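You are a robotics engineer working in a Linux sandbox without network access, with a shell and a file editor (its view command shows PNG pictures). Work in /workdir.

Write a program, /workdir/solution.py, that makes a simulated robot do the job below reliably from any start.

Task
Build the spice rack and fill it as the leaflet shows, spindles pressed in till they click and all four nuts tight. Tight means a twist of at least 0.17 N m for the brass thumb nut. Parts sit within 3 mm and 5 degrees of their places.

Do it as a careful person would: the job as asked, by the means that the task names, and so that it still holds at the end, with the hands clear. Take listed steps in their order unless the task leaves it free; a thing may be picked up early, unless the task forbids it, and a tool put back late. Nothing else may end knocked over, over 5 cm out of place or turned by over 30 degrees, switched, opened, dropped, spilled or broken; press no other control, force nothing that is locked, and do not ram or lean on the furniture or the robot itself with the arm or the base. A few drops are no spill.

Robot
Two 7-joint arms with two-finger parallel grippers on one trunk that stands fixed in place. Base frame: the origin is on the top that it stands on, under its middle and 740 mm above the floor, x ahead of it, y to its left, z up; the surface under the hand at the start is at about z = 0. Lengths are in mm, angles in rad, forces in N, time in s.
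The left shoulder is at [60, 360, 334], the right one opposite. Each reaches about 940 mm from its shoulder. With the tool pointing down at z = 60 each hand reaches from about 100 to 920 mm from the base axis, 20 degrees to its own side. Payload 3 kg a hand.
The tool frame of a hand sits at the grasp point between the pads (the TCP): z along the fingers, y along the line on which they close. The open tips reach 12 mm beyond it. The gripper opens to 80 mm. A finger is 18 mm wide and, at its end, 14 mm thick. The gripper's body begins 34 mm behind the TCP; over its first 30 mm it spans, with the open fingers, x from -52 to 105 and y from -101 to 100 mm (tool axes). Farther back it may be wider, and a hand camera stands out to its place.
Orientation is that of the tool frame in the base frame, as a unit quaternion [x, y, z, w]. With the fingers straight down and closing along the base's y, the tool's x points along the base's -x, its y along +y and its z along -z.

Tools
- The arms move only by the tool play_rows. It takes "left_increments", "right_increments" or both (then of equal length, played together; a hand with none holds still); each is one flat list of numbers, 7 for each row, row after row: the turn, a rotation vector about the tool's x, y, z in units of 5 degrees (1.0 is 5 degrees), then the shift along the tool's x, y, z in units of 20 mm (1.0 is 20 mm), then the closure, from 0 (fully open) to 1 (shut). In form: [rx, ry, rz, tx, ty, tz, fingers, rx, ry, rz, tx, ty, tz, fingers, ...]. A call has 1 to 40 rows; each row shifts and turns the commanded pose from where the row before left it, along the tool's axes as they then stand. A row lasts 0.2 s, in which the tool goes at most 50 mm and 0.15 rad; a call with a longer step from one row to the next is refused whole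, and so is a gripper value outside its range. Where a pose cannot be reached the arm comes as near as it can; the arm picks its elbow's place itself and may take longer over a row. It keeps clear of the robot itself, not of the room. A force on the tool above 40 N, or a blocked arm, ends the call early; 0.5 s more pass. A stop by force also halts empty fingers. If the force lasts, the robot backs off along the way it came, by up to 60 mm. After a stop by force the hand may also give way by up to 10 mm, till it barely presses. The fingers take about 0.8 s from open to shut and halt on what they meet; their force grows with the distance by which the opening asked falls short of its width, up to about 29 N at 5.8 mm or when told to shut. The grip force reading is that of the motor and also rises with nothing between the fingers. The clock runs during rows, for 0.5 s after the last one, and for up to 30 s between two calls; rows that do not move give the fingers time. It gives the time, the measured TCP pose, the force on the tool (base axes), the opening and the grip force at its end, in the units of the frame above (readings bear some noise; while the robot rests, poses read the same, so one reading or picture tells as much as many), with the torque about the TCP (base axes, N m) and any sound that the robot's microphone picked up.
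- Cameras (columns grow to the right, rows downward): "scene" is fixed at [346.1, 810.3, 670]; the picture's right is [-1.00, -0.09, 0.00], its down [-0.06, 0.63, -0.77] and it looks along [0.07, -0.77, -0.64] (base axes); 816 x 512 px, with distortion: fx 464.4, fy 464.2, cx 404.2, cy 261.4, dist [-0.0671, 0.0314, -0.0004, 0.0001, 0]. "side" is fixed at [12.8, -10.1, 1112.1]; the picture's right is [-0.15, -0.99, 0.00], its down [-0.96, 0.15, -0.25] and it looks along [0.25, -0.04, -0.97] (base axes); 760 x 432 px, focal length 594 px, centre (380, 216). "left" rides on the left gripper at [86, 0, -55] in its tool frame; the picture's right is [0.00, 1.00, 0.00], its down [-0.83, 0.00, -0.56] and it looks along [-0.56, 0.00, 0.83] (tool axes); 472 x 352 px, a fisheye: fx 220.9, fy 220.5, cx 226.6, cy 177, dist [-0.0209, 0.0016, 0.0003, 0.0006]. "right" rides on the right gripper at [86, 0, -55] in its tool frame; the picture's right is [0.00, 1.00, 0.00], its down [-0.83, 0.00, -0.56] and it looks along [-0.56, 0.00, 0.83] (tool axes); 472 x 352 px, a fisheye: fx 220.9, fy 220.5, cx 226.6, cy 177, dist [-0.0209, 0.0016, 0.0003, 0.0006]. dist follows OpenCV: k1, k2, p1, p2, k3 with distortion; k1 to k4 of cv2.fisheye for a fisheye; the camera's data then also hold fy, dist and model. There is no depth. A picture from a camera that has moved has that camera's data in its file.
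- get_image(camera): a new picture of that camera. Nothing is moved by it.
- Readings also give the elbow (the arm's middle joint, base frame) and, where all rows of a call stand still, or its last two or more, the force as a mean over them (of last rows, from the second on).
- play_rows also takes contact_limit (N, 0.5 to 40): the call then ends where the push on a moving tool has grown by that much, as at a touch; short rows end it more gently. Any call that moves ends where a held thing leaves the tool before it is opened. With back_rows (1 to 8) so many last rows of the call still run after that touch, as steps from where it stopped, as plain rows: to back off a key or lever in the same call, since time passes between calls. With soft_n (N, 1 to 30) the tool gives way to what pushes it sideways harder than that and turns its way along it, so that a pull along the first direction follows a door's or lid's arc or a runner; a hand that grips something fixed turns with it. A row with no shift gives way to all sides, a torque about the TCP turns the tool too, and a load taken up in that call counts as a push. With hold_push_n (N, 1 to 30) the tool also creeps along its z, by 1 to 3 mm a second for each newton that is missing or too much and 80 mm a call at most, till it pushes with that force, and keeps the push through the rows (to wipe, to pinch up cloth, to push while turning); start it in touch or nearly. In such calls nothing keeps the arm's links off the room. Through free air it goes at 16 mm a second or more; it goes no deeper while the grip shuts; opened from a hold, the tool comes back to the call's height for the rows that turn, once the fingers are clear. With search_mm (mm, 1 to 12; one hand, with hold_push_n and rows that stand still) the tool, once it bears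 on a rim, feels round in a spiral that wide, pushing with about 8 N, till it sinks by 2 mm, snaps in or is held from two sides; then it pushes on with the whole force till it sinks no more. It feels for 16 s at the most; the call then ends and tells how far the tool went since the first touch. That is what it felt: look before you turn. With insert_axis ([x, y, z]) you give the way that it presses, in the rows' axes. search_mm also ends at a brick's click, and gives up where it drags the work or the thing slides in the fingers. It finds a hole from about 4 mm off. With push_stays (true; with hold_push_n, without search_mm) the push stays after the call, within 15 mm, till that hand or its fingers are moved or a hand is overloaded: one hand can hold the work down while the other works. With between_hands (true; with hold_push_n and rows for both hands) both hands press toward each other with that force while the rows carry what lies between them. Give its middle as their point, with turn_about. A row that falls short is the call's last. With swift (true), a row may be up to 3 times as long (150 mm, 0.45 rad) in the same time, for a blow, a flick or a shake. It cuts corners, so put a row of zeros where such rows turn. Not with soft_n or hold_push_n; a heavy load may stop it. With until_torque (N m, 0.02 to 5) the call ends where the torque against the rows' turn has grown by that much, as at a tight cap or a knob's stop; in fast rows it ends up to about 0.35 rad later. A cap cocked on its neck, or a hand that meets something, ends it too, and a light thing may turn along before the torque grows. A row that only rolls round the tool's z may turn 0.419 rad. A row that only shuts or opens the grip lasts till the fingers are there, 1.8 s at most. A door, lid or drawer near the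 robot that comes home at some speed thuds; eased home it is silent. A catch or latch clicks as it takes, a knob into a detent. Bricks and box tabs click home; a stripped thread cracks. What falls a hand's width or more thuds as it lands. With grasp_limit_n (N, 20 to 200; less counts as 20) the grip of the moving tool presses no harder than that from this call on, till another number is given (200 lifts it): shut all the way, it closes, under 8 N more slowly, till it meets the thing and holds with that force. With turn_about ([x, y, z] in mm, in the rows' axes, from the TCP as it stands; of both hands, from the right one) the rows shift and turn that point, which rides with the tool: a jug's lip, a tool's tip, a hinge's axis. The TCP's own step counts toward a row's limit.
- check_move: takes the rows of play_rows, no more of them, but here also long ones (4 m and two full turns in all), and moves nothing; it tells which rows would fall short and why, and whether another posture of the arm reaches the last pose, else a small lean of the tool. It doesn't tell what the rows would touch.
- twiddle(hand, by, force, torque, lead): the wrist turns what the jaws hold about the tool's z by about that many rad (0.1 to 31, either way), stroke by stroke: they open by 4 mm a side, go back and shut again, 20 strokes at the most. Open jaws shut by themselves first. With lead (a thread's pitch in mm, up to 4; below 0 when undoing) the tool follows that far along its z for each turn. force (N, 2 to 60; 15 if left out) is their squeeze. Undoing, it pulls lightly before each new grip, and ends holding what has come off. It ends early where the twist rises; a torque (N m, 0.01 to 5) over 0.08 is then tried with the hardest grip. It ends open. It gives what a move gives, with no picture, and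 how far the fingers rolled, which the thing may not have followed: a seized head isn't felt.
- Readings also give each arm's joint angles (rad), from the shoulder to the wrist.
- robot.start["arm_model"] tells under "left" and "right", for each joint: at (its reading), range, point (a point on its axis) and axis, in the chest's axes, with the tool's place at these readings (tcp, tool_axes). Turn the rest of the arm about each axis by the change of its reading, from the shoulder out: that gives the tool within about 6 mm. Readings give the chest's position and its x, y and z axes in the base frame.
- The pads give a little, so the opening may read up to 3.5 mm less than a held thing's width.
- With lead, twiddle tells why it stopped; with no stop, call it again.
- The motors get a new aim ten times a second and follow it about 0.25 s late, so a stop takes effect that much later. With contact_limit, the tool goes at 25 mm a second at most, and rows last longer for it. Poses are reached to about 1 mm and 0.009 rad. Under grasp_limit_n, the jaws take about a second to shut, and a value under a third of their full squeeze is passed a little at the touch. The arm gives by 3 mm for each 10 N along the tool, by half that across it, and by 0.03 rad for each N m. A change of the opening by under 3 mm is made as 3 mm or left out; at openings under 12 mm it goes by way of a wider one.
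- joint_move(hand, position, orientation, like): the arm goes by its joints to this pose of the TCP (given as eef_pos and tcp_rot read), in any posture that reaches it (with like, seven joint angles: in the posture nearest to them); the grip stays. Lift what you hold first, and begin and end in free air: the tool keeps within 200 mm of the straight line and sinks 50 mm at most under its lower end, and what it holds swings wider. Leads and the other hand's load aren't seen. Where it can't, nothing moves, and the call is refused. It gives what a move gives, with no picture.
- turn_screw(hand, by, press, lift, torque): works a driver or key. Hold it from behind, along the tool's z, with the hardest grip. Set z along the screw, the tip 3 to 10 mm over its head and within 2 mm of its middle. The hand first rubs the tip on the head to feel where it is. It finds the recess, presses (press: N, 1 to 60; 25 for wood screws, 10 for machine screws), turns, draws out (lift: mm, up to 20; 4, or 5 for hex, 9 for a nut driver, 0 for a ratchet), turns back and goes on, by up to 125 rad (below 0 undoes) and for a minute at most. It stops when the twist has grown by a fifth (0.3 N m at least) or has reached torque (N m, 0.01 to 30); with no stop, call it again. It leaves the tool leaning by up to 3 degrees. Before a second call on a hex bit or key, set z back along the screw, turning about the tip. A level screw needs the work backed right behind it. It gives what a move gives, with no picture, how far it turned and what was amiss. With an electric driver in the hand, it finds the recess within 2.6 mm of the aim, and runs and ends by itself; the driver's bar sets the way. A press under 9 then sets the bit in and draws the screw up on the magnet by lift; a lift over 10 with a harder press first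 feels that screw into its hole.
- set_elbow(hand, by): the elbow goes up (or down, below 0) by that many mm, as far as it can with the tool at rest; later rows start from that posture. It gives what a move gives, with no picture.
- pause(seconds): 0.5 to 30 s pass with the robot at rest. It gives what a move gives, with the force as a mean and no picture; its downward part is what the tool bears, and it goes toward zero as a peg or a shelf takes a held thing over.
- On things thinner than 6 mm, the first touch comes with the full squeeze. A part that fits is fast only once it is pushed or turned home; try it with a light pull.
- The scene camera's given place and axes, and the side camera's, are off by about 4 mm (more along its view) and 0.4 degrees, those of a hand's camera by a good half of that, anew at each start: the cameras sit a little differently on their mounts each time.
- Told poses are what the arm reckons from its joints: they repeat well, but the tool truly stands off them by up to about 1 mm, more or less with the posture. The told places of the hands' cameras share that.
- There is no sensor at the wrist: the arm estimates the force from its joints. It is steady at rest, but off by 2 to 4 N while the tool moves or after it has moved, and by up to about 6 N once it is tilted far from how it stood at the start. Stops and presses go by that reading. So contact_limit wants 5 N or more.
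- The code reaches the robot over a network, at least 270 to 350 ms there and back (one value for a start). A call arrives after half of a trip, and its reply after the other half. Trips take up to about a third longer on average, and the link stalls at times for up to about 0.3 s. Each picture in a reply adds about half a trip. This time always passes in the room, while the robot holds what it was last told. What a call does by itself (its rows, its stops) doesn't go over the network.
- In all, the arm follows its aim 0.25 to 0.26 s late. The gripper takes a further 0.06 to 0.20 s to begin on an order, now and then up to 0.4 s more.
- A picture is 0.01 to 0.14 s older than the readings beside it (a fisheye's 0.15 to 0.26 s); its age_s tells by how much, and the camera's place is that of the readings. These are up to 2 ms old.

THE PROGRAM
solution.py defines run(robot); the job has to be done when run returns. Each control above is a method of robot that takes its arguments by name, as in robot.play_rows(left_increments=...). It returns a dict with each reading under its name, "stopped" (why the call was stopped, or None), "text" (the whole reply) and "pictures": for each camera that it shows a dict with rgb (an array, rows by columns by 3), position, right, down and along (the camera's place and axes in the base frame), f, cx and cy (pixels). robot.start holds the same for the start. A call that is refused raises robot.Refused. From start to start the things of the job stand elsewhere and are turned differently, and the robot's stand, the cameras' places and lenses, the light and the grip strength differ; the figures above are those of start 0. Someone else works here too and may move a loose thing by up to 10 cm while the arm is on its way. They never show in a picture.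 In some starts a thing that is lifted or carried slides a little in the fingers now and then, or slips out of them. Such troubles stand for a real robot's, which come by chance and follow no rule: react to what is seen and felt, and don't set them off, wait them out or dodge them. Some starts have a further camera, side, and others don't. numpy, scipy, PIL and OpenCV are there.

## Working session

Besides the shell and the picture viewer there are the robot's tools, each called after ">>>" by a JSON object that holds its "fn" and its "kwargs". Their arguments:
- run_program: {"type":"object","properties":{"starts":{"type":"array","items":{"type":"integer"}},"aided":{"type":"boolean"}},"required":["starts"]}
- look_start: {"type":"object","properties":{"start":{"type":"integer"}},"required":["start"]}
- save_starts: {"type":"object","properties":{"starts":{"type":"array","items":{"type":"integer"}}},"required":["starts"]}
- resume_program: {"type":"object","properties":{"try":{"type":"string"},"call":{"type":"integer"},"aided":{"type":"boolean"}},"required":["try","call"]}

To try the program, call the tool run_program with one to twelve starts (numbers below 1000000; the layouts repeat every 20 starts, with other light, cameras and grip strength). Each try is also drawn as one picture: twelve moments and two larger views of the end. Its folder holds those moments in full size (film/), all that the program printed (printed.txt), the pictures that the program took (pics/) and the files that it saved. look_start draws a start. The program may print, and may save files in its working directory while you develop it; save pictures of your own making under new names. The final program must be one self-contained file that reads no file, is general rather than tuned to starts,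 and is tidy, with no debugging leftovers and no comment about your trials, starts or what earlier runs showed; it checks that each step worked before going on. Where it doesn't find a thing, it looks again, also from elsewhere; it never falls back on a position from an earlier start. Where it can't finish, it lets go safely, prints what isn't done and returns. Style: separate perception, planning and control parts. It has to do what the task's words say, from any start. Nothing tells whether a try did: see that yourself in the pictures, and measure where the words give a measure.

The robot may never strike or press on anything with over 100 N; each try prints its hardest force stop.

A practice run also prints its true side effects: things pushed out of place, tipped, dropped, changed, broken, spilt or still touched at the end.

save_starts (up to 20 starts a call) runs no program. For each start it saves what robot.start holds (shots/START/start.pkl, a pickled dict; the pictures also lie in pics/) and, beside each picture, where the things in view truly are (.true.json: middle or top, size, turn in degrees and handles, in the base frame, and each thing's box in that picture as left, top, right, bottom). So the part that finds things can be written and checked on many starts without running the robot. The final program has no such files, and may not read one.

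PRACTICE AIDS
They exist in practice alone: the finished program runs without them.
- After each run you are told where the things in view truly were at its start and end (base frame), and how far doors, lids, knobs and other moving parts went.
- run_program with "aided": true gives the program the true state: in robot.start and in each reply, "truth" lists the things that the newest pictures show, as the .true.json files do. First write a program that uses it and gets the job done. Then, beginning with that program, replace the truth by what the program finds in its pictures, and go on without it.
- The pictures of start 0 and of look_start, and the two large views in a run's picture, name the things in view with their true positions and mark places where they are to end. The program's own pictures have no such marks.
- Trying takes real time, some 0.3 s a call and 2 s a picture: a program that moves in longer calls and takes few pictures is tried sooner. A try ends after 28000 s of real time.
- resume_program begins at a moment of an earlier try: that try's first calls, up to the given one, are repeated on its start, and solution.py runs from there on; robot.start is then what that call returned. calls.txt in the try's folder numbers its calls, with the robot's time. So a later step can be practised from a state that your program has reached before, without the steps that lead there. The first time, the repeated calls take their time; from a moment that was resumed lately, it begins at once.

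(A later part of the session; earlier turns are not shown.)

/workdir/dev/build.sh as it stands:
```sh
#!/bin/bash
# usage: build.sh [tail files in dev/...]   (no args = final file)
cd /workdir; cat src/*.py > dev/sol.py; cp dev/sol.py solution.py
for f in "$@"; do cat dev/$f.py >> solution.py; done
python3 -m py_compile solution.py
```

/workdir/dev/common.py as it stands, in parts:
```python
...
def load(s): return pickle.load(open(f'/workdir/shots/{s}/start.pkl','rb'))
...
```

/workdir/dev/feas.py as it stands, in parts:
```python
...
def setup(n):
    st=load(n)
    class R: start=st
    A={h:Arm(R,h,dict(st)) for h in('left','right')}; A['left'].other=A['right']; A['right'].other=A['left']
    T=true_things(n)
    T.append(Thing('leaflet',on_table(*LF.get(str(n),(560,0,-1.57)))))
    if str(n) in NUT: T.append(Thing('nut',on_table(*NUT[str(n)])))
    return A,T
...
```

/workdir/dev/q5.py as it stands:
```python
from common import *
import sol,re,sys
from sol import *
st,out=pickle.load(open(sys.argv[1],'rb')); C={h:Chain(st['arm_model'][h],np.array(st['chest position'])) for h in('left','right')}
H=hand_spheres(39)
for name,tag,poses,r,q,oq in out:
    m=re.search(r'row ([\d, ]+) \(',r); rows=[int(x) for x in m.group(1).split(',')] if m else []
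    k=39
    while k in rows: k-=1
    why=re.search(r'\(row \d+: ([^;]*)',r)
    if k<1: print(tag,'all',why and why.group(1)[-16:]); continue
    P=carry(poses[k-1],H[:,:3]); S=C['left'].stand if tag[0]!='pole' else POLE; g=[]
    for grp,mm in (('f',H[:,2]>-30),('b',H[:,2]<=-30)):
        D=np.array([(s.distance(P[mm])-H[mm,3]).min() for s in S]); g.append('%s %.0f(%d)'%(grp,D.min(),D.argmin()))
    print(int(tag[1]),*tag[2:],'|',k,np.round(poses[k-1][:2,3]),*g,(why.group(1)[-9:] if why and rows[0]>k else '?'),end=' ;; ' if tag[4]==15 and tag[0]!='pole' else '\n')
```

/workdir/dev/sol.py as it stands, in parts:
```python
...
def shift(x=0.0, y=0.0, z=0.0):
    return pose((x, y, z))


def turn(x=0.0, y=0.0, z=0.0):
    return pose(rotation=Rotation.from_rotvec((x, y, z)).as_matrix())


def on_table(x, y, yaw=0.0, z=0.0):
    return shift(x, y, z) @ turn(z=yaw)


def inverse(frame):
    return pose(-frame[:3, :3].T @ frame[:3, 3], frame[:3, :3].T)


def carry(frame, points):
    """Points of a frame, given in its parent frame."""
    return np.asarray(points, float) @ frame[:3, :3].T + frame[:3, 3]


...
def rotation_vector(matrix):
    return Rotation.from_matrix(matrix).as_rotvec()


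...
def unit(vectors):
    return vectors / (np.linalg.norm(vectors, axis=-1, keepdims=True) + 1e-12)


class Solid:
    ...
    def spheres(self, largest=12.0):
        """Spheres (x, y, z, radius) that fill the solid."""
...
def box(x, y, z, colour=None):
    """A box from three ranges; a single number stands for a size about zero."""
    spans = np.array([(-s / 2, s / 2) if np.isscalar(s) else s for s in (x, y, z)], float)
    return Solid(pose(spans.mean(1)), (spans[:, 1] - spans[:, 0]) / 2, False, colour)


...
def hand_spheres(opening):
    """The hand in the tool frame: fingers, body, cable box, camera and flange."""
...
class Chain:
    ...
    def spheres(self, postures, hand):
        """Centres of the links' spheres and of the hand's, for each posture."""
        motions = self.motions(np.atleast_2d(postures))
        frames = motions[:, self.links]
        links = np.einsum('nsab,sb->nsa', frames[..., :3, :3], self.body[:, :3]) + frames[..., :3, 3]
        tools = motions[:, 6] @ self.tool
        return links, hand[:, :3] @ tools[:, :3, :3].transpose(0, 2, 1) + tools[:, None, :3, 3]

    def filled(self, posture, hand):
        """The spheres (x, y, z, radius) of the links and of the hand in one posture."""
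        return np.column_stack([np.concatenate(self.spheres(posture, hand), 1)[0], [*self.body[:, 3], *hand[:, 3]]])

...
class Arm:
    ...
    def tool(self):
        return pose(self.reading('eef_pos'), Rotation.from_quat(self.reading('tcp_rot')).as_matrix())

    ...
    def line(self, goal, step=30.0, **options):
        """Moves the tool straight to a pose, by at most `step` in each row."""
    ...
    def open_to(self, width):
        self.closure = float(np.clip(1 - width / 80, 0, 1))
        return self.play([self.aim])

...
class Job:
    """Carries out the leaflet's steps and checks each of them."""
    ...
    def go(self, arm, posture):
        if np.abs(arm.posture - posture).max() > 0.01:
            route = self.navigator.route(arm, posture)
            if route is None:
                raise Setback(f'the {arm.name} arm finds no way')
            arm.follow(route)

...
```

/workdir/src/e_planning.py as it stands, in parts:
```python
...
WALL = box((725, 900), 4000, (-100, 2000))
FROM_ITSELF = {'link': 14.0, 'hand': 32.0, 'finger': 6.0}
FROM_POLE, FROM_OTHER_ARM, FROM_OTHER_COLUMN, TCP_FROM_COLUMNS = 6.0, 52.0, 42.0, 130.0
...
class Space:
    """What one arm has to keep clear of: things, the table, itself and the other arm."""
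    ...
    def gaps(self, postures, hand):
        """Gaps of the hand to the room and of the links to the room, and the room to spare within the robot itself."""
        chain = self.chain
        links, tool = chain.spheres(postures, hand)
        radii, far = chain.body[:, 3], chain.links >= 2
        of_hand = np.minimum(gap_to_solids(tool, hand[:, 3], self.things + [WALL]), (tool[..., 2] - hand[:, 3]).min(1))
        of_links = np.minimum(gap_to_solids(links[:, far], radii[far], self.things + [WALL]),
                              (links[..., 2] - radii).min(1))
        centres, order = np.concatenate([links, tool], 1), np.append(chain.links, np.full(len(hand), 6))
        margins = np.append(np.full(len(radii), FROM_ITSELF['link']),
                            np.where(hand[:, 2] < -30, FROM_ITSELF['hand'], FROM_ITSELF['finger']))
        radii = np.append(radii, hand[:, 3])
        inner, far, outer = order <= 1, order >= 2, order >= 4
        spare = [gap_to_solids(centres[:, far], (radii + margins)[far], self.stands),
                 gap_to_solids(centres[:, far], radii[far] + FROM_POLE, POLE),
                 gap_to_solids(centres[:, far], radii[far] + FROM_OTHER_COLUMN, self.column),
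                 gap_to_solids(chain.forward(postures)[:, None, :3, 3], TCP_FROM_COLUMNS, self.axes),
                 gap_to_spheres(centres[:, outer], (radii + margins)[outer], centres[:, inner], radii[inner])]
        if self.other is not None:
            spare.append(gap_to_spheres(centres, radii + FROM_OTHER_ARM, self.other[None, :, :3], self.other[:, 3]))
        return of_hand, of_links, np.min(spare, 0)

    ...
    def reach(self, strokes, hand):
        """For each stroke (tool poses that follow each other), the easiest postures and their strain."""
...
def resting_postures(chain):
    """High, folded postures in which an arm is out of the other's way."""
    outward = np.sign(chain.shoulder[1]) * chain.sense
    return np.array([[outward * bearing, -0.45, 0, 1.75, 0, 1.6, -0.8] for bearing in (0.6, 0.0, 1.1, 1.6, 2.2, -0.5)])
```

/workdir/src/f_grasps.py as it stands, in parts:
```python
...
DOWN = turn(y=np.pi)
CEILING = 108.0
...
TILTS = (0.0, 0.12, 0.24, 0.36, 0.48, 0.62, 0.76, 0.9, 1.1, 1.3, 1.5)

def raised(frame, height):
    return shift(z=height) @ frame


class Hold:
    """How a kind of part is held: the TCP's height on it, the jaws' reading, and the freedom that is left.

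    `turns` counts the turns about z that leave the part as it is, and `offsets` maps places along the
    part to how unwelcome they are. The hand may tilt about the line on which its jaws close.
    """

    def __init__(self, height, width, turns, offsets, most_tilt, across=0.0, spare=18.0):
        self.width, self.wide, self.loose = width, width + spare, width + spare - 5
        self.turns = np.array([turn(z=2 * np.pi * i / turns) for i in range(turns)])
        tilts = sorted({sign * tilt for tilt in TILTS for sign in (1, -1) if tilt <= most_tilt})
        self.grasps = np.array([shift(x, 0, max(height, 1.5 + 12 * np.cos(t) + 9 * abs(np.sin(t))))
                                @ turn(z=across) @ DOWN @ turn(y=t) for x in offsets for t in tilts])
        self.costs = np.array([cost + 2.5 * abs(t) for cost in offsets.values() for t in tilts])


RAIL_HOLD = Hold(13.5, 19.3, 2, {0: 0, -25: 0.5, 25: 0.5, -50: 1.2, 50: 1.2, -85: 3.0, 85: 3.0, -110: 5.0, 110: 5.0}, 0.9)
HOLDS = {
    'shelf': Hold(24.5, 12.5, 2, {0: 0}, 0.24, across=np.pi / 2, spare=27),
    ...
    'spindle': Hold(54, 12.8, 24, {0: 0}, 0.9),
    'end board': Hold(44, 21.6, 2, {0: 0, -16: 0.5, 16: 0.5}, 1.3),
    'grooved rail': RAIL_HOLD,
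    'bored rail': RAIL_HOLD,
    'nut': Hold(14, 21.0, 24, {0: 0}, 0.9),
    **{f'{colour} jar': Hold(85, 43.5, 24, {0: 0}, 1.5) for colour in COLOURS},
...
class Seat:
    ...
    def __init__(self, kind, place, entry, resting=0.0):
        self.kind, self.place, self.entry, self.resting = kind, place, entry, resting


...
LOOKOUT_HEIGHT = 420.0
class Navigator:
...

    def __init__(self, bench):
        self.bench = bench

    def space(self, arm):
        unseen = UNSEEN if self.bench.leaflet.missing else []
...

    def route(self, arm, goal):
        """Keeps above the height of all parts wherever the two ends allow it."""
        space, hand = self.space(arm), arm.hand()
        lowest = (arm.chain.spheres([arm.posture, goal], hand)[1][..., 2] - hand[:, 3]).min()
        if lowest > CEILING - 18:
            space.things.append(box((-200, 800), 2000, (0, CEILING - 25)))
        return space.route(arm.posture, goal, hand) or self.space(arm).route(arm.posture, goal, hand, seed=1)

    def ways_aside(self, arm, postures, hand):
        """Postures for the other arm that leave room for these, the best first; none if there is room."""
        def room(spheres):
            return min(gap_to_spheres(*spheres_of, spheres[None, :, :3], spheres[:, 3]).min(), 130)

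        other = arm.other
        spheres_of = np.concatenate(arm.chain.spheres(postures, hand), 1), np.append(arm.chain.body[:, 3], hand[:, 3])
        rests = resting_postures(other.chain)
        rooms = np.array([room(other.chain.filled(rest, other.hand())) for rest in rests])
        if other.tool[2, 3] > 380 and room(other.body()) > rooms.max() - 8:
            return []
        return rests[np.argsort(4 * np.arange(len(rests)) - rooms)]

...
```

```bash
cd /workdir/dev && python3 q5.py ../runs/023_start5/guard.pkl; python3 -c "
import pickle
st,out=pickle.load(open('../runs/023_start5/guard.pkl','rb'))
import re
seen=set()
for o in out:
    t=re.sub(r'[-\d., ]+','#',o[3])
    if t not in seen: seen.add(t); print(re.sub(r'(\d+, ){4,}','.. ',o[3])[-330:]); print()
" | head -24
```

```text
0 -100 0 15 | 22 [ 33. 209.] f 39(3) b 16(2) ? ;; ('other', 0, -100, 0, 85) all the robot's body
0 -100 0.48 15 | 29 [ 38. 237.] f 12(3) b 17(2) ? ;; 0 -100 0.48 85 | 29 [ 38. 237.] f 27(2) b 29(0) ?
('other', 0, -100, 0.9, 15) all at the shoulder)
('other', 0, -100, 0.9, 85) all the robot's body
('other', 0, -100, 1.3, 15) all the robot's body
('other', 0, -100, 1.3, 85) all the robot's body
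0 -85 0 15 | 22 [ 73. 208.] f 48(3) b 19(2) ot's body ;; 0 -85 0 85 | 22 [ 73. 208.] f 64(2) b 27(0) ot's body
('other', 0, -85, 0.48, 15) all the robot's body
0 -85 0.48 85 | 1 [ 80. 128.] f 164(1) b 149(1) s posture
0 -85 0.9 15 | 1 [ 80. 128.] f 151(2) b 177(1) ot's body ;; 0 -85 0.9 85 | 31 [ 70. 243.] f 26(2) b 47(0) ot's body
0 -85 1.3 15 | 39 [ 67. 275.] f -21(3) b 18(3) ? ;; 0 -85 1.3 85 | 30 [ 71. 239.] f 30(2) b 70(2) ?
0 -60 0 15 | 21 [138. 224.] f 54(3) b 31(0) ot's body ;; 0 -60 0 85 | 16 [148. 207.] f 86(3) b 51(0) other arm
0 -60 0.48 15 | 28 [124. 248.] f 25(3) b 31(0) ot's body ;; 0 -60 0.48 85 | 29 [122. 252.] f 44(0) b 29(0) ot's body
0 -60 0.9 15 | 35 [110. 273.] f -2(3) b 29(3) ot's body ;; 0 -60 0.9 85 | 31 [118. 259.] f 35(0) b 47(0) ot's body
0 -60 1.3 15 | 39 [102. 286.] f -10(3) b 22(3) ? ;; 0 -60 1.3 85 | 31 [118. 259.] f 35(0) b 70(0) ot's body
0 -30 0 15 | 21 [196. 282.] f 77(0) b 31(0) other arm ;; 0 -30 0 85 | 13 [224. 266.] f 109(0) b 63(0) other arm
0 -30 0.48 15 | 29 [168. 298.] f 44(0) b 27(0) ot's body ;; 0 -30 0.48 85 | 29 [168. 298.] f 44(0) b 29(0) ot's body
0 -30 0.9 15 | 35 [147. 310.] f 20(0) b 31(0) ot's body ;; 0 -30 0.9 85 | 31 [161. 302.] f 35(0) b 47(0) ot's body
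0 -30 1.3 15 | 39 [134. 318.] f 4(0) b 38(0) ? ;; 0 -30 1.3 85 | 31 [161. 302.] f 35(0) b 70(0) ot's body
0 0 0 15 | 33 [84.  0.] f -2(1) b -39(1) ot's body
0 90 0 15 | 25 [ 50. -72.] f 10(0) b -12(1) ?
0 0 0.48 15 | 39 [60.  0.] f -10(1) b -39(1) ?
0 90 0.48 15 | 30 [ 50. -57.] f -2(0) b 1(0) ?
0 0 0.9 15 | 39 [60.  0.] f -10(1) b -14(1) ?
('pole', 0, 90, 0.9, 15) all at the shoulder)
('other', 3.141592653589793, -100, 0, 15) all the robot's body
('other', 3.141592653589793, -100, 0, 85) all the robot's body
3 -100 0.48 15 | 1 [ 20. 131.] f 142(2) b 99(1) ot's body ;; 3 -100 0.48 85 | 28 [ 38. 233.] f 30(2) b -5(1) ?
('other', 3.141592653589793, -100, 0.9, 15) all at the shoulder)
('other', 3.141592653589793, -100, 0.9, 85) all the robot's body
('other', 3.141592653589793, -100, 1.3, 15) all the robot's body
('other', 3.141592653589793, -100, 1.3, 85) all the robot's body
3 -85 0 15 | 7 [ 79. 148.] f 107(3) b 21(2) ? ;; 3 -85 0 85 | 8 [ 78. 152.] f 112(3) b 24(0) ?
('other', 3.141592653589793, -85, 0.48, 15) all at the shoulder)
3 -85 0.48 85 | 1 [ 80. 128.] f 164(1) b 99(1) shoulder)
3 -85 0.9 15 | 1 [ 80. 128.] f 151(2) b 142(1) ot's body ;; 3 -85 0.9 85 | 1 [ 80. 128.] f 164(1) b 142(1) ot's body
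('other', 3.141592653589793, -85, 1.3, 15) all at the shoulder)
('other', 3.141592653589793, -85, 1.3, 85) all at the shoulder)
('other', 3.141592653589793, -60, 0, 15) all at the shoulder)
('other', 3.141592653589793, -60, 0, 85) all at the shoulder)
3 -60 0.48 15 | 1 [176. 158.] f 152(0) b 99(1) shoulder) ;; 3 -60 0.48 85 | 1 [176. 158.] f 164(1) b 99(1) shoulder)
3 -60 0.9 15 | 2 [176. 158.] f 128(3) b 128(0) shoulder) ;; 3 -60 0.9 85 | 8 [164. 179.] f 114(3) b 114(0) shoulder)
3 -60 1.3 15 | 1 [176. 158.] f 152(0) b 184(1) shoulder) ;; 3 -60 1.3 85 | 3 [174. 162.] f 133(3) b 172(0) shoulder)
('other', 3.141592653589793, -30, 0, 15) all at the shoulder)
('other', 3.141592653589793, -30, 0, 85) all at the shoulder)
('other', 3.141592653589793, -30, 0.48, 15) all at the shoulder)
('other', 3.141592653589793, -30, 0.48, 85) all at the shoulder)
('other', 3.141592653589793, -30, 0.9, 15) all at the shoulder)
('other', 3.141592653589793, -30, 0.9, 85) all at the shoulder)
('other', 3.141592653589793, -30, 1.3, 15) all at the shoulder)
('other', 3.141592653589793, -30, 1.3, 85) all at the shoulder)
('pole', 3.141592653589793, 0, 0, 15) all at the shoulder)
('pole', 3.141592653589793, 90, 0, 15) all the robot's body
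('pole', 3.141592653589793, 0, 0.48, 15) all at the shoulder)
('pole', 3.141592653589793, 90, 0.48, 15) all the robot's body
('pole', 3.141592653589793, 0, 0.9, 15) all at the shoulder)
('pole', 3.141592653589793, 90, 0.9, 15) all the robot's body
right hand would fall short: row .. 39 (row 1: the arm would meet the robot's body; short by 70.0 mm and 0.035 rad; no clear posture reaches the last pose from here)

right hand would fall short: row .. 39 (row 1: joint 6 at its end (1 is at the shoulder); short by 52.0 mm and 0.14 rad; no clear posture reaches the last pose from here)

right hand would fall short: row .. 39 (row 1: the arm would meet the robot's body; short by 86.0 mm and 0.349 rad; no clear posture reaches the last pose from here; it does with the tool turned by [0.017, 0.07, 0.244] rad about the base axes)

right hand would fall short: row .. 39 (row 2: the arm can't take that pose from this posture; short by 112.0 mm and 0.0 rad; no clear posture reaches the last pose from here)

right hand would fall short: row .. 22 (row 1: joint 5 at its end (1 is at the shoulder); short by 20.0 mm and 0.087 rad; another posture of the arm reaches the last pose)

right hand would fall short: row .. 39 (row 17: the arm would meet the other arm; short by 6.0 mm and 0.0 rad; no clear posture reaches the last pose from here)

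every row is in reach

right hand would fall short: row .. 39 (row 3: joint 1, 2 at its end (1 is at the shoulder); short by 6.0 mm and 0.0 rad; no clear posture reaches the last pose from here; it does with the tool turned by [0.454, 0.262, 0.0] rad about the base axes)
```

```bash
cd /workdir && cat > dev/t_guard3.py <<'E'


def run(robot):
    import pickle
    job = Job(robot); left, right = job.arms; out = []
    for arm in job.arms: arm.line(raised(arm.tool, max(LOOKOUT_HEIGHT - arm.tool[2, 3], 0)), 45); arm.open_to(39)
    def probe(arm, tag, goal, direction, length):
        poses = [shift(*(-direction * s)) @ goal for s in np.linspace(length, 0, 38)]
        poses = [poses[0]] + poses
        rows, aim = [], arm.aim
        for p in poses:
            step = inverse(aim) @ p; rows += [*rotation_vector(step[:3, :3]) / np.radians(5), *step[:3, 3] / 20, arm.closure]; aim = p
        try: r = robot.check_move(**{arm.name + '_increments': [float(v) for v in rows]})['text']
        except robot.Refused as e: r = 'REFUSED ' + str(e)
        out.append((arm.name, tag, poses, r, arm.posture, arm.other.posture))
    job.go(left, resting_postures(left.chain)[2])
    for bearing in (-60, -40):
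        b = np.radians(bearing); d = -np.array([np.cos(b), np.sin(b), 0])
        for tilt in (0, 0.48, 0.9):
            goal = on_table(*(np.array([60, 360]) - 85 * d[:2]), b + np.pi, 15) @ turn(y=-tilt) @ turn(z=np.pi) @ DOWN
            start = raised(shift(*(-d * 148)) @ goal, 190)
            p, s = job.navigator.space(right).reach([[start, raised(start, -60)]], right.hand())
            if not np.isfinite(s[0]): print('no posture', bearing, tilt); continue
            try: job.go(right, p[0, 0])
            except Setback as e: print(e); continue
            for z in (0, 30):
                probe(right, ('other', 3, bearing, tilt, 15 + z), raised(goal, z), d, 148)
    pickle.dump((robot.start, out), open('guard.pkl', 'wb'))
E
python3 - <<'E'
p='/workdir/src/f_grasps.py'; s=open(p).read()
s=s.replace('''    def __init__(self, bench):
        self.bench = bench

    def space(self, arm):''','''    def __init__(self, bench):
        self.bench, self.random = bench, np.random.default_rng(0)

    def space(self, arm):''')
a=s.index('    def route(self, arm, goal):'); b=s.index('    def ways_aside')
s=s[:a]+'''    def route(self, arm, goal):
        """Keeps above the height of all parts and well clear of everything, as far as there is a way to."""
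        high, hand = self.space(arm), arm.hand()
        lowest = (arm.chain.spheres([arm.posture, goal], hand)[1][..., 2] - hand[:, 3]).min()
        if lowest > CEILING - 18:
            high.things.append(box((-200, 800), 2000, (0, CEILING - 25)))
        for space, margins in ((high, (25, 30, 15)), (self.space(arm), (20, 25, 8)), (self.space(arm), (12, 16, 2))):
            route = space.route(arm.posture, goal, hand, margins, self.random)
            if route:
                return route
        return None

'''+s[b:]
s=s.replace("{0: 0, -16: 0.5, 16: 0.5}","{0: 0, -16: 0.5, 16: 0.5, -37: 3.0, 37: 3.0}")
open(p,'w').write(s)
E
dev/build.sh t_guard3
```

```text
(no output)
```

>>> {"fn": "run_program", "kwargs": {"starts": [5]}}

```text
start 5: the program ran to its end; ended at 21 s after 12 calls; force stops 0; side effects: none; picture: runs/024_start5/film.png
truly, at the start (base frame, mm): rack shelf board middle [304.0, -175.0, 45.0], turned 91.0 degrees; end board middle [219.0, 65.0, 25.0], turned -4.0 degrees; end board middle [211.0, -658.0, 25.0], turned 65.0 degrees; bored rail middle [169.0, 200.0, 5.0], turned 2.0 degrees; grooved rail middle [463.0, 222.0, 5.0], turned -10.0 degrees; back board middle [365.0, -500.0, 46.0], turned 16.0 degrees; paprika jar middle [435.0, -293.0, 46.0], turned 48.0 degrees; turmeric jar middle [454.0, 82.0, 46.0], turned -27.0 degrees; oregano jar middle [196.0, -395.0, 46.0], turned -108.0 degrees; pepper jar middle [483.0, -92.0, 46.0], turned 116.0 degrees; gallery spindle middle [304.0, -467.0, 40.0], turned -74.0 degrees; gallery spindle middle [352.0, -454.0, 40.0], turned -74.0 degrees; gallery spindle middle [400.0, -440.0, 40.0], turned -74.0 degrees; brass thumb nut middle [326.0, 96.0, 9.0],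 turned 74.0 degrees; brass thumb nut middle [368.0, 42.0, 9.0], turned 121.0 degrees; brass thumb nut middle [64.0, 112.0, 9.0], turned 78.0 degrees
truly, at the end (base frame, mm): rack shelf board middle [304.0, -175.0, 45.0], turned 91.0 degrees; end board middle [219.0, 65.0, 25.0], turned -4.0 degrees; end board middle [211.0, -658.0, 25.0], turned 65.0 degrees; bored rail middle [169.0, 200.0, 5.0], turned 2.0 degrees; grooved rail middle [463.0, 222.0, 5.0], turned -10.0 degrees; back board middle [365.0, -500.0, 46.0], turned 16.0 degrees; paprika jar middle [435.0, -293.0, 46.0], turned 48.0 degrees; turmeric jar middle [454.0, 82.0, 46.0], turned -27.0 degrees; oregano jar middle [196.0, -395.0, 46.0], turned -108.0 degrees; pepper jar middle [483.0, -92.0, 46.0], turned 116.0 degrees; gallery spindle middle [304.0, -467.0, 40.0], turned -74.0 degrees; gallery spindle middle [352.0, -454.0, 40.0], turned -74.0 degrees; gallery spindle middle [400.0, -440.0, 40.0], turned -74.0 degrees; brass thumb nut middle [326.0, 96.0, 9.0], turned 74.0 degrees; brass thumb nut middle [368.0, 42.0, 9.0], turned 121.0 degrees; brass thumb nut middle [64.0, 112.0, 9.0], turned 78.0 degrees
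no posture -60 0
no posture -60 0.48
no posture -40 0
no posture -40 0.48
no posture -40 0.9
```

```bash
cd /workdir/dev && python3 q5.py ../runs/024_start5/guard.pkl; echo; sed -i 's/job.navigator.space(right).reach(\[\[start, raised(start, -60)\]\], right.hand())/Space(right.chain, left.chain, [], left.body()).reach([[start, raised(start, -90), raised(start, -150)]], right.hand())/; s/start = raised(shift(\*(-d \* 148)) @ goal, 190)/start = raised(shift(*(-d * 170)) @ goal, 190)/' t_guard3.py; cd ..; dev/build.sh t_guard3; cd dev; python3 -c "
from feas import *
A,T=setup(5); r=A['right']; l=A['left']
for bearing in (-75,-60,-40):
  b = np.radians(bearing); d = -np.array([np.cos(b), np.sin(b), 0])
  for tilt in (0,.48,.9):
    goal = on_table(*(np.array([60, 360]) - 85 * d[:2]), b + np.pi, 15) @ turn(y=-tilt) @ turn(z=np.pi) @ DOWN
    start = raised(shift(*(-d * 170)) @ goal, 190)
    print(bearing,tilt,Space(r.chain,l.chain,[],l.chain.filled(resting_postures(l.chain)[2],l.hand())).reach([[start, raised(start, -90), raised(start, -150)]], hand_spheres(39))[1])
"
```

```text
3 -60 0.9 15 | 29 [122. 252.] f 20(3) b 20(0) ot's body ;; 3 -60 0.9 45 | 30 [120. 255.] f 18(3) b 18(0) ot's body

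-75 0 [1.68570558]
-75 0.48 [inf]
-75 0.9 [inf]
-60 0 [inf]
-60 0.48 [1.2959838]
-60 0.9 [0.50146107]
-40 0 [inf]
-40 0.48 [2.44822031]
-40 0.9 [0.39178851]
```

```bash
cd /workdir && python3 - <<'E'
p='/workdir/src/e_planning.py'; s=open(p).read()
s=s.replace("FROM_ITSELF = {'link': 14.0, 'hand': 32.0, 'finger': 6.0}","FROM_ITSELF = {'link': 14.0, 'hand': 32.0, 'camera': 21.0, 'finger': 6.0}")
s=s.replace('''np.where(hand[:, 2] < -30, FROM_ITSELF['hand'], FROM_ITSELF['finger']))''','''np.select([hand[:, 2] > -30, hand[:, 0] > 40], [FROM_ITSELF['finger'], FROM_ITSELF['camera']],
                                      FROM_ITSELF['hand']))''')
open(p,'w').write(s)
E
dev/build.sh; cd dev; cat > q9.py <<'E'
from feas import *
A,T=setup(6); H=hand_spheres(39)
for p in ((160,416),(143,432),(78,229)):
  for arm in A.values():
    sp=Space(arm.chain,arm.other.chain,[]); best=[]
    for t in (0.5,-0.5,.76,-.76,.9,-.9,1.0,-1.0,1.1,-1.1):
      for u in (0,5,8):
        z=max(1.5+12*np.cos(t)+9*abs(np.sin(t)),0); g=shift(0,0,z)@DOWN@turn(y=t)
        low=(carry(g,H[:,:3])[:,2]-H[:,3])[H[:,2]<-30].min(); g=shift(z=max(1.5-low,0))@g
        g=shift(*(-u*unit(g[:2,2])))@g
        if g[2,3]>24: continue
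        tools=np.array([on_table(*p,a)@g for a in np.arange(48)*np.pi/24])
        q,s=sp.reach(np.stack([raised(tools,36),tools],1),H); i=s.argmin()
        if np.isfinite(s[i]): best.append((round(s[i],1),t,u,round(g[2,3]),np.round(q[i,1],1)))
    print(p,arm.name,len(best)); [print('   ',*b) for b in sorted(best,key=lambda b:b[0])[:4]]
E
python3 q9.py
```

```text
(160, 416) left 2
    1.7 1.0 8 21 [-0.5  0.4  0.   2.8 -0.   0.9  0. ]
    2.1 1.0 5 21 [-0.5  0.4  0.   2.8 -0.   0.9  0. ]
(160, 416) right 0
(143, 432) left 1
    2.4 1.0 8 21 [-0.6  0.4 -0.1  2.8  0.   0.9 -0. ]
(143, 432) right 0
(78, 229) left 8
    0.5 1.0 8 21 [1.2 0.4 0.1 2.8 0.1 1.  0. ]
    0.7 1.0 5 21 [1.2 0.4 0.1 2.8 0.1 0.9 0. ]
    1.1 1.0 0 21 [1.2 0.4 0.1 2.8 0.1 0.9 0. ]
    1.6 0.9 8 16 [1.2 0.4 0.1 2.9 0.1 0.8 0. ]
(78, 229) right 8
    1.4 1.0 8 21 [ 0.2  1.5  1.2  2.2  0.7 -0.3  0.8]
    1.7 1.0 5 21 [ 0.2  1.5  1.2  2.2  0.7 -0.3  0.8]
    1.8 0.9 8 16 [ 0.3  1.2  1.   2.2 -0.   0.   1.5]
    2.0 0.9 5 16 [ 0.3  1.2  1.   2.2 -0.   0.   1.5]
```

```bash
cd /workdir && python3 - <<'E'
p='/workdir/src/f_grasps.py'; s=open(p).read()
a=s.index('class Hold:'); b=s.index('RAIL_HOLD =')
s=s[:a]+'''class Hold:
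    """How a kind of part is held: the TCP's height on it, the jaws' reading, and the freedom that is left.

    `turns` counts the turns about z that leave the part as it is, and `offsets` maps places along the
    part to how unwelcome they are. The hand may tilt about the line on which its jaws close. `further`
    lists grasps of last resort, each as offset, height, tilt and cost.
    """

    def __init__(self, height, width, turns, offsets, most_tilt, across=0.0, spare=18.0, further=()):
        self.width, self.wide, self.loose = width, width + spare, width + spare - 5
        self.turns = np.array([turn(z=2 * np.pi * i / turns) for i in range(turns)])
        tilts = sorted({sign * tilt for tilt in TILTS for sign in (1, -1) if tilt <= most_tilt})
        choices = [(x, max(height, 1.5 + tips_below(t)), t, cost + 2.5 * abs(t)) for x, cost in offsets.items() for t in tilts]
        self.grasps = np.array([shift(x, 0, z) @ turn(z=across) @ DOWN @ turn(y=t) for x, z, t, _ in [*choices, *further]])
        self.costs = np.array([cost for *_, cost in [*choices, *further]])


'''+s[b:]
s=s.replace('''def raised(frame, height):
    return shift(z=height) @ frame
''','''def raised(frame, height):
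    return shift(z=height) @ frame


def tips_below(tilt):
    """How far the fingertips reach below the TCP of a hand that tilts about the line on which its jaws close."""
    return 12 * np.cos(tilt) + 9 * abs(np.sin(tilt))
''')
s=s.replace("'nut': Hold(14, 21.0, 24, {0: 0}, 0.9),","'nut': Hold(14, 20.6, 24, {0: 0}, 0.9, further=[(x, 21.2, 1.0, 3 + x / 4) for x in (2, 5, 8)]),")
open(p,'w').write(s)
E
dev/build.sh; cd dev; (L=3 python3 feas.py 3 7 2 6 8 > a.txt 2>&1 &  L=3 python3 feas.py 10 16 12 19 > b.txt 2>&1; wait); cat a.txt b.txt | cut -c1-330
```

```text
hardship inf
  site [240. 120.] 0 1.187704730426487 inf
  site [ 340. -320.] 0 5.832990986620601e-05 inf
  site [ 420. -340.] 0 0.16447753536191598 inf
  site [ 500. -360.] 0 1.417586691940025 inf
  site [ 260. -300.] 150 0.008203962465965022 inf
3 5s bar1.8 spr1.3 spr1.8 spr2.5(t0.6) enl1.3 enr0.1 grr1.3 bor0.9 yel0.1> nut!!![array([445., -51.]), array([332., -39.]), array([179.,  35.]), array([ 365., -191.])][ 234. -319.] nul0.1 nul2.0 nur2.0 rer0.3 yel0.4 grr1.8 bll3.5(t0.5) 37s
hardship inf
  site [240.  80.] 60 3.624288398582642e-05 inf
  site [260.  80.] 120 3.624288398595965e-05 6.9
  site [200.  20.] 60 0.0007943647217443054 inf
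  site [180. -60.] 30 1.2983768226229029 inf
  site [260. 160.] 90 3.624288398595965e-05 inf
  site [ 500. -360.] 0 3.624288398555997e-05 inf
7 SHELFshr0.0[260.  80.] Hnur1.4 16s bar0.1 spr0.1 spr0.1 spr0.1 enr1.3 enr3.6(t0.1) grl0.9 bol0.7 nul8.4(t0.0) nur0.1 nur1.2 nur1.3> nul0.1 rel0.1 yel0.5 grr0.4 blr2.1(t0.5) 30s
hardship inf
  site [360. 200.] 0 0.03727734323251371 inf
  site [220. 180.] 30 0.027819026143936897 inf
  site [320. 140.] 60 0.02783222719565578 0.0
2 SHELFshr0.0[320. 140.] 8s bar0.7 spr0.1 spr0.1 spr0.1 enl0.6 enl6.4(t0.8)> enl0.6 grl2.7(t0.6) bor1.2 nul0.1 nul2.8(t0.0) nul1.3> nul0.5 nur5.5(t0.5)> nur0.1 rel0.7 yer0.4 grl0.8 blr0.4 21s
hardship 0.0
6 3s bar0.1 spl0.1 spr0.1 spr0.1 enr2.4(t0.1) enr2.9(t0.1) grl6.6(t0.8) bol1.1 nur1.6 nul2.4(t0.6)> nul0.1 nul3.1(t0.4)> nur0.2 nul10.8(t1.0)> nul0.1 rel1.9 yel0.5 grr0.4 bll1.6 35s
hardship 6.9
  site [500. 120.] 60 5.218716321819805e-05 0.0
8 SHELFshl0.0[500. 120.] 9s bar0.3 spr0.1 spr0.2 spr0.8 enl0.8 bll0.1> enl6.9(t0.5)> enl0.1 grr0.3 bor0.2 nul0.1 nur0.1 nul0.1 nur0.1 rer1.7 yel0.4 grr2.7(t0.6) bll0.4 21s
hardship inf
  site [ 360. -220.] 0 3.407074482868373e-05 inf
  site [ 280. -200.] 0 3.406096567859507e-05 inf
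  site [ 200. -200.] 150 3.406096567859507e-05 inf
  site [ 320. -240.] 60 3.406096567872829e-05 inf
  site [220. 180.] 0 3.3808143994118685 inf
  site [180. 240.] 60 3.747075411600398 inf
  site [ 200. -180.] 90 3.406096567859507e-05 inf
  site [240. 280.] 90 3.5421639757692724 inf
10 11s bar2.5(t0.5) spr0.9 spl1.3 spr1.7 enl0.1 enl0.2 grl0.2 bol0.2 nut!!![array([162.,  -7.]), array([219.,   1.]), array([220.,  90.]), array([94., 63.])][ 112. -215.] nul0.1 nul3.1(t0.0) nur3.3(t0.2)> nul0.1 rer1.3 yel1.5 grl3.1(t0.5) blr3.8(t0.8) 47s
hardship inf
  site [ 260. -220.] 0 4.9616907436522693e-05 inf
  site [ 200. -160.] 0 4.9616907436522693e-05 inf
  site [ 220. -260.] 90 0.10104044177928949 inf
  site [ 180. -200.] 120 5.671251783789096e-05 inf
  site [500. 300.] 30 5.2442538924701276e-05 inf
16 7s bar3.6(t0.6) spl1.1 spr1.7 spl2.2(t0.6) enl0.9 enl0.2 grl3.1(t0.5) bol0.2 bll0.1> nut!!![array([ 468., -101.]), array([276., -17.]), array([210., -67.])][  56. -191.] nul0.1 nut!!![array([210., -67.])][  79. -119.] rer1.7 yel0.4 grr3.5(t0.8) bll0.8 36s
hardship 0.0
12 8s bar0.4 spr0.2 spl0.2 spl0.1 enl3.6(t0.1) enr3.1(t0.0) grl1.3 bol1.5 nul0.1 nur0.1 nur1.4 nut!!![array([ 78., 229.])][326. 167.] rel0.9 yer1.2 grl3.4(t0.6) bll0.4 44s
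hardship 0.0
19 5s bar0.1 spr0.1 spr0.1 spl0.2 enr0.6 enr3.5(t0.1) grl0.2 bol1.3 nur0.1 nul0.9> nur0.3 nul20.9(t1.0)> nur0.1 rel1.1 yer0.4 grl0.6 bll0.4 23s
```

```bash
cd /workdir/dev && cat plot.py | head -30; python3 plot.py 12 19 3 16 7 10; ls -la *.png | head
```

```text
from common import *
import sol,sys
from sol import *
from feas import setup
def plot(T,A,n,extra=()):
    im=np.full((420,760,3),255,np.uint8)
    def px(P): return np.round(np.column_stack([380-P[:,1]*.5,340-P[:,0]*.5])).astype(np.int32)
    C={'red jar':(220,0,0),'green jar':(0,160,0),'yellow jar':(220,200,0),'black jar':(0,0,0),'nut':(255,120,0),'leaflet':(150,150,255)}
    so=[(s,(120,120,120)) for s in POLE[:2]+A['left'].chain.stand+A['right'].chain.stand]+[(s,C.get(t.kind,(140,70,20))) for t in T for s in t.solids()]
    for s,c in so:
        if s.is_round: a=np.linspace(0,6.28,24); P=np.column_stack([np.cos(a)*s.half[0],np.sin(a)*s.half[0],0*a])
        else: P=np.array([[i,j,k] for i in(-1,1) for j in(-1,1) for k in(-1,1)])*s.half
        cv2.polylines(im,[cv2.convexHull(px(carry(s.frame,P)))],True,c,1)
    for y in(360,-360): cv2.circle(im,tuple(px(np.array([[60,y]]))[0].tolist()),150,(200,230,200),1)
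    cv2.putText(im,str(n),(5,25),0,.9,(255,0,255),2); return im
if __name__=='__main__':
    ims=[]
    for n in map(int,sys.argv[1:]):
        A,T=setup(n); ims.append(plot(T,A,n))
    sheet('o.png',ims,2,1)
-rw-r--r-- 1 agent agent  243380 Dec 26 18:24 a.png
-rw-r--r-- 1 agent agent  936265 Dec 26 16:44 b.png
-rw-r--r-- 1 agent agent 1174313 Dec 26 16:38 c.png
-rw-r--r-- 1 agent agent 3623318 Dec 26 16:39 m0.png
-rw-r--r-- 1 agent agent 3523494 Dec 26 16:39 m1.png
-rw-r--r-- 1 agent agent   40420 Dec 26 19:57 o.png
```

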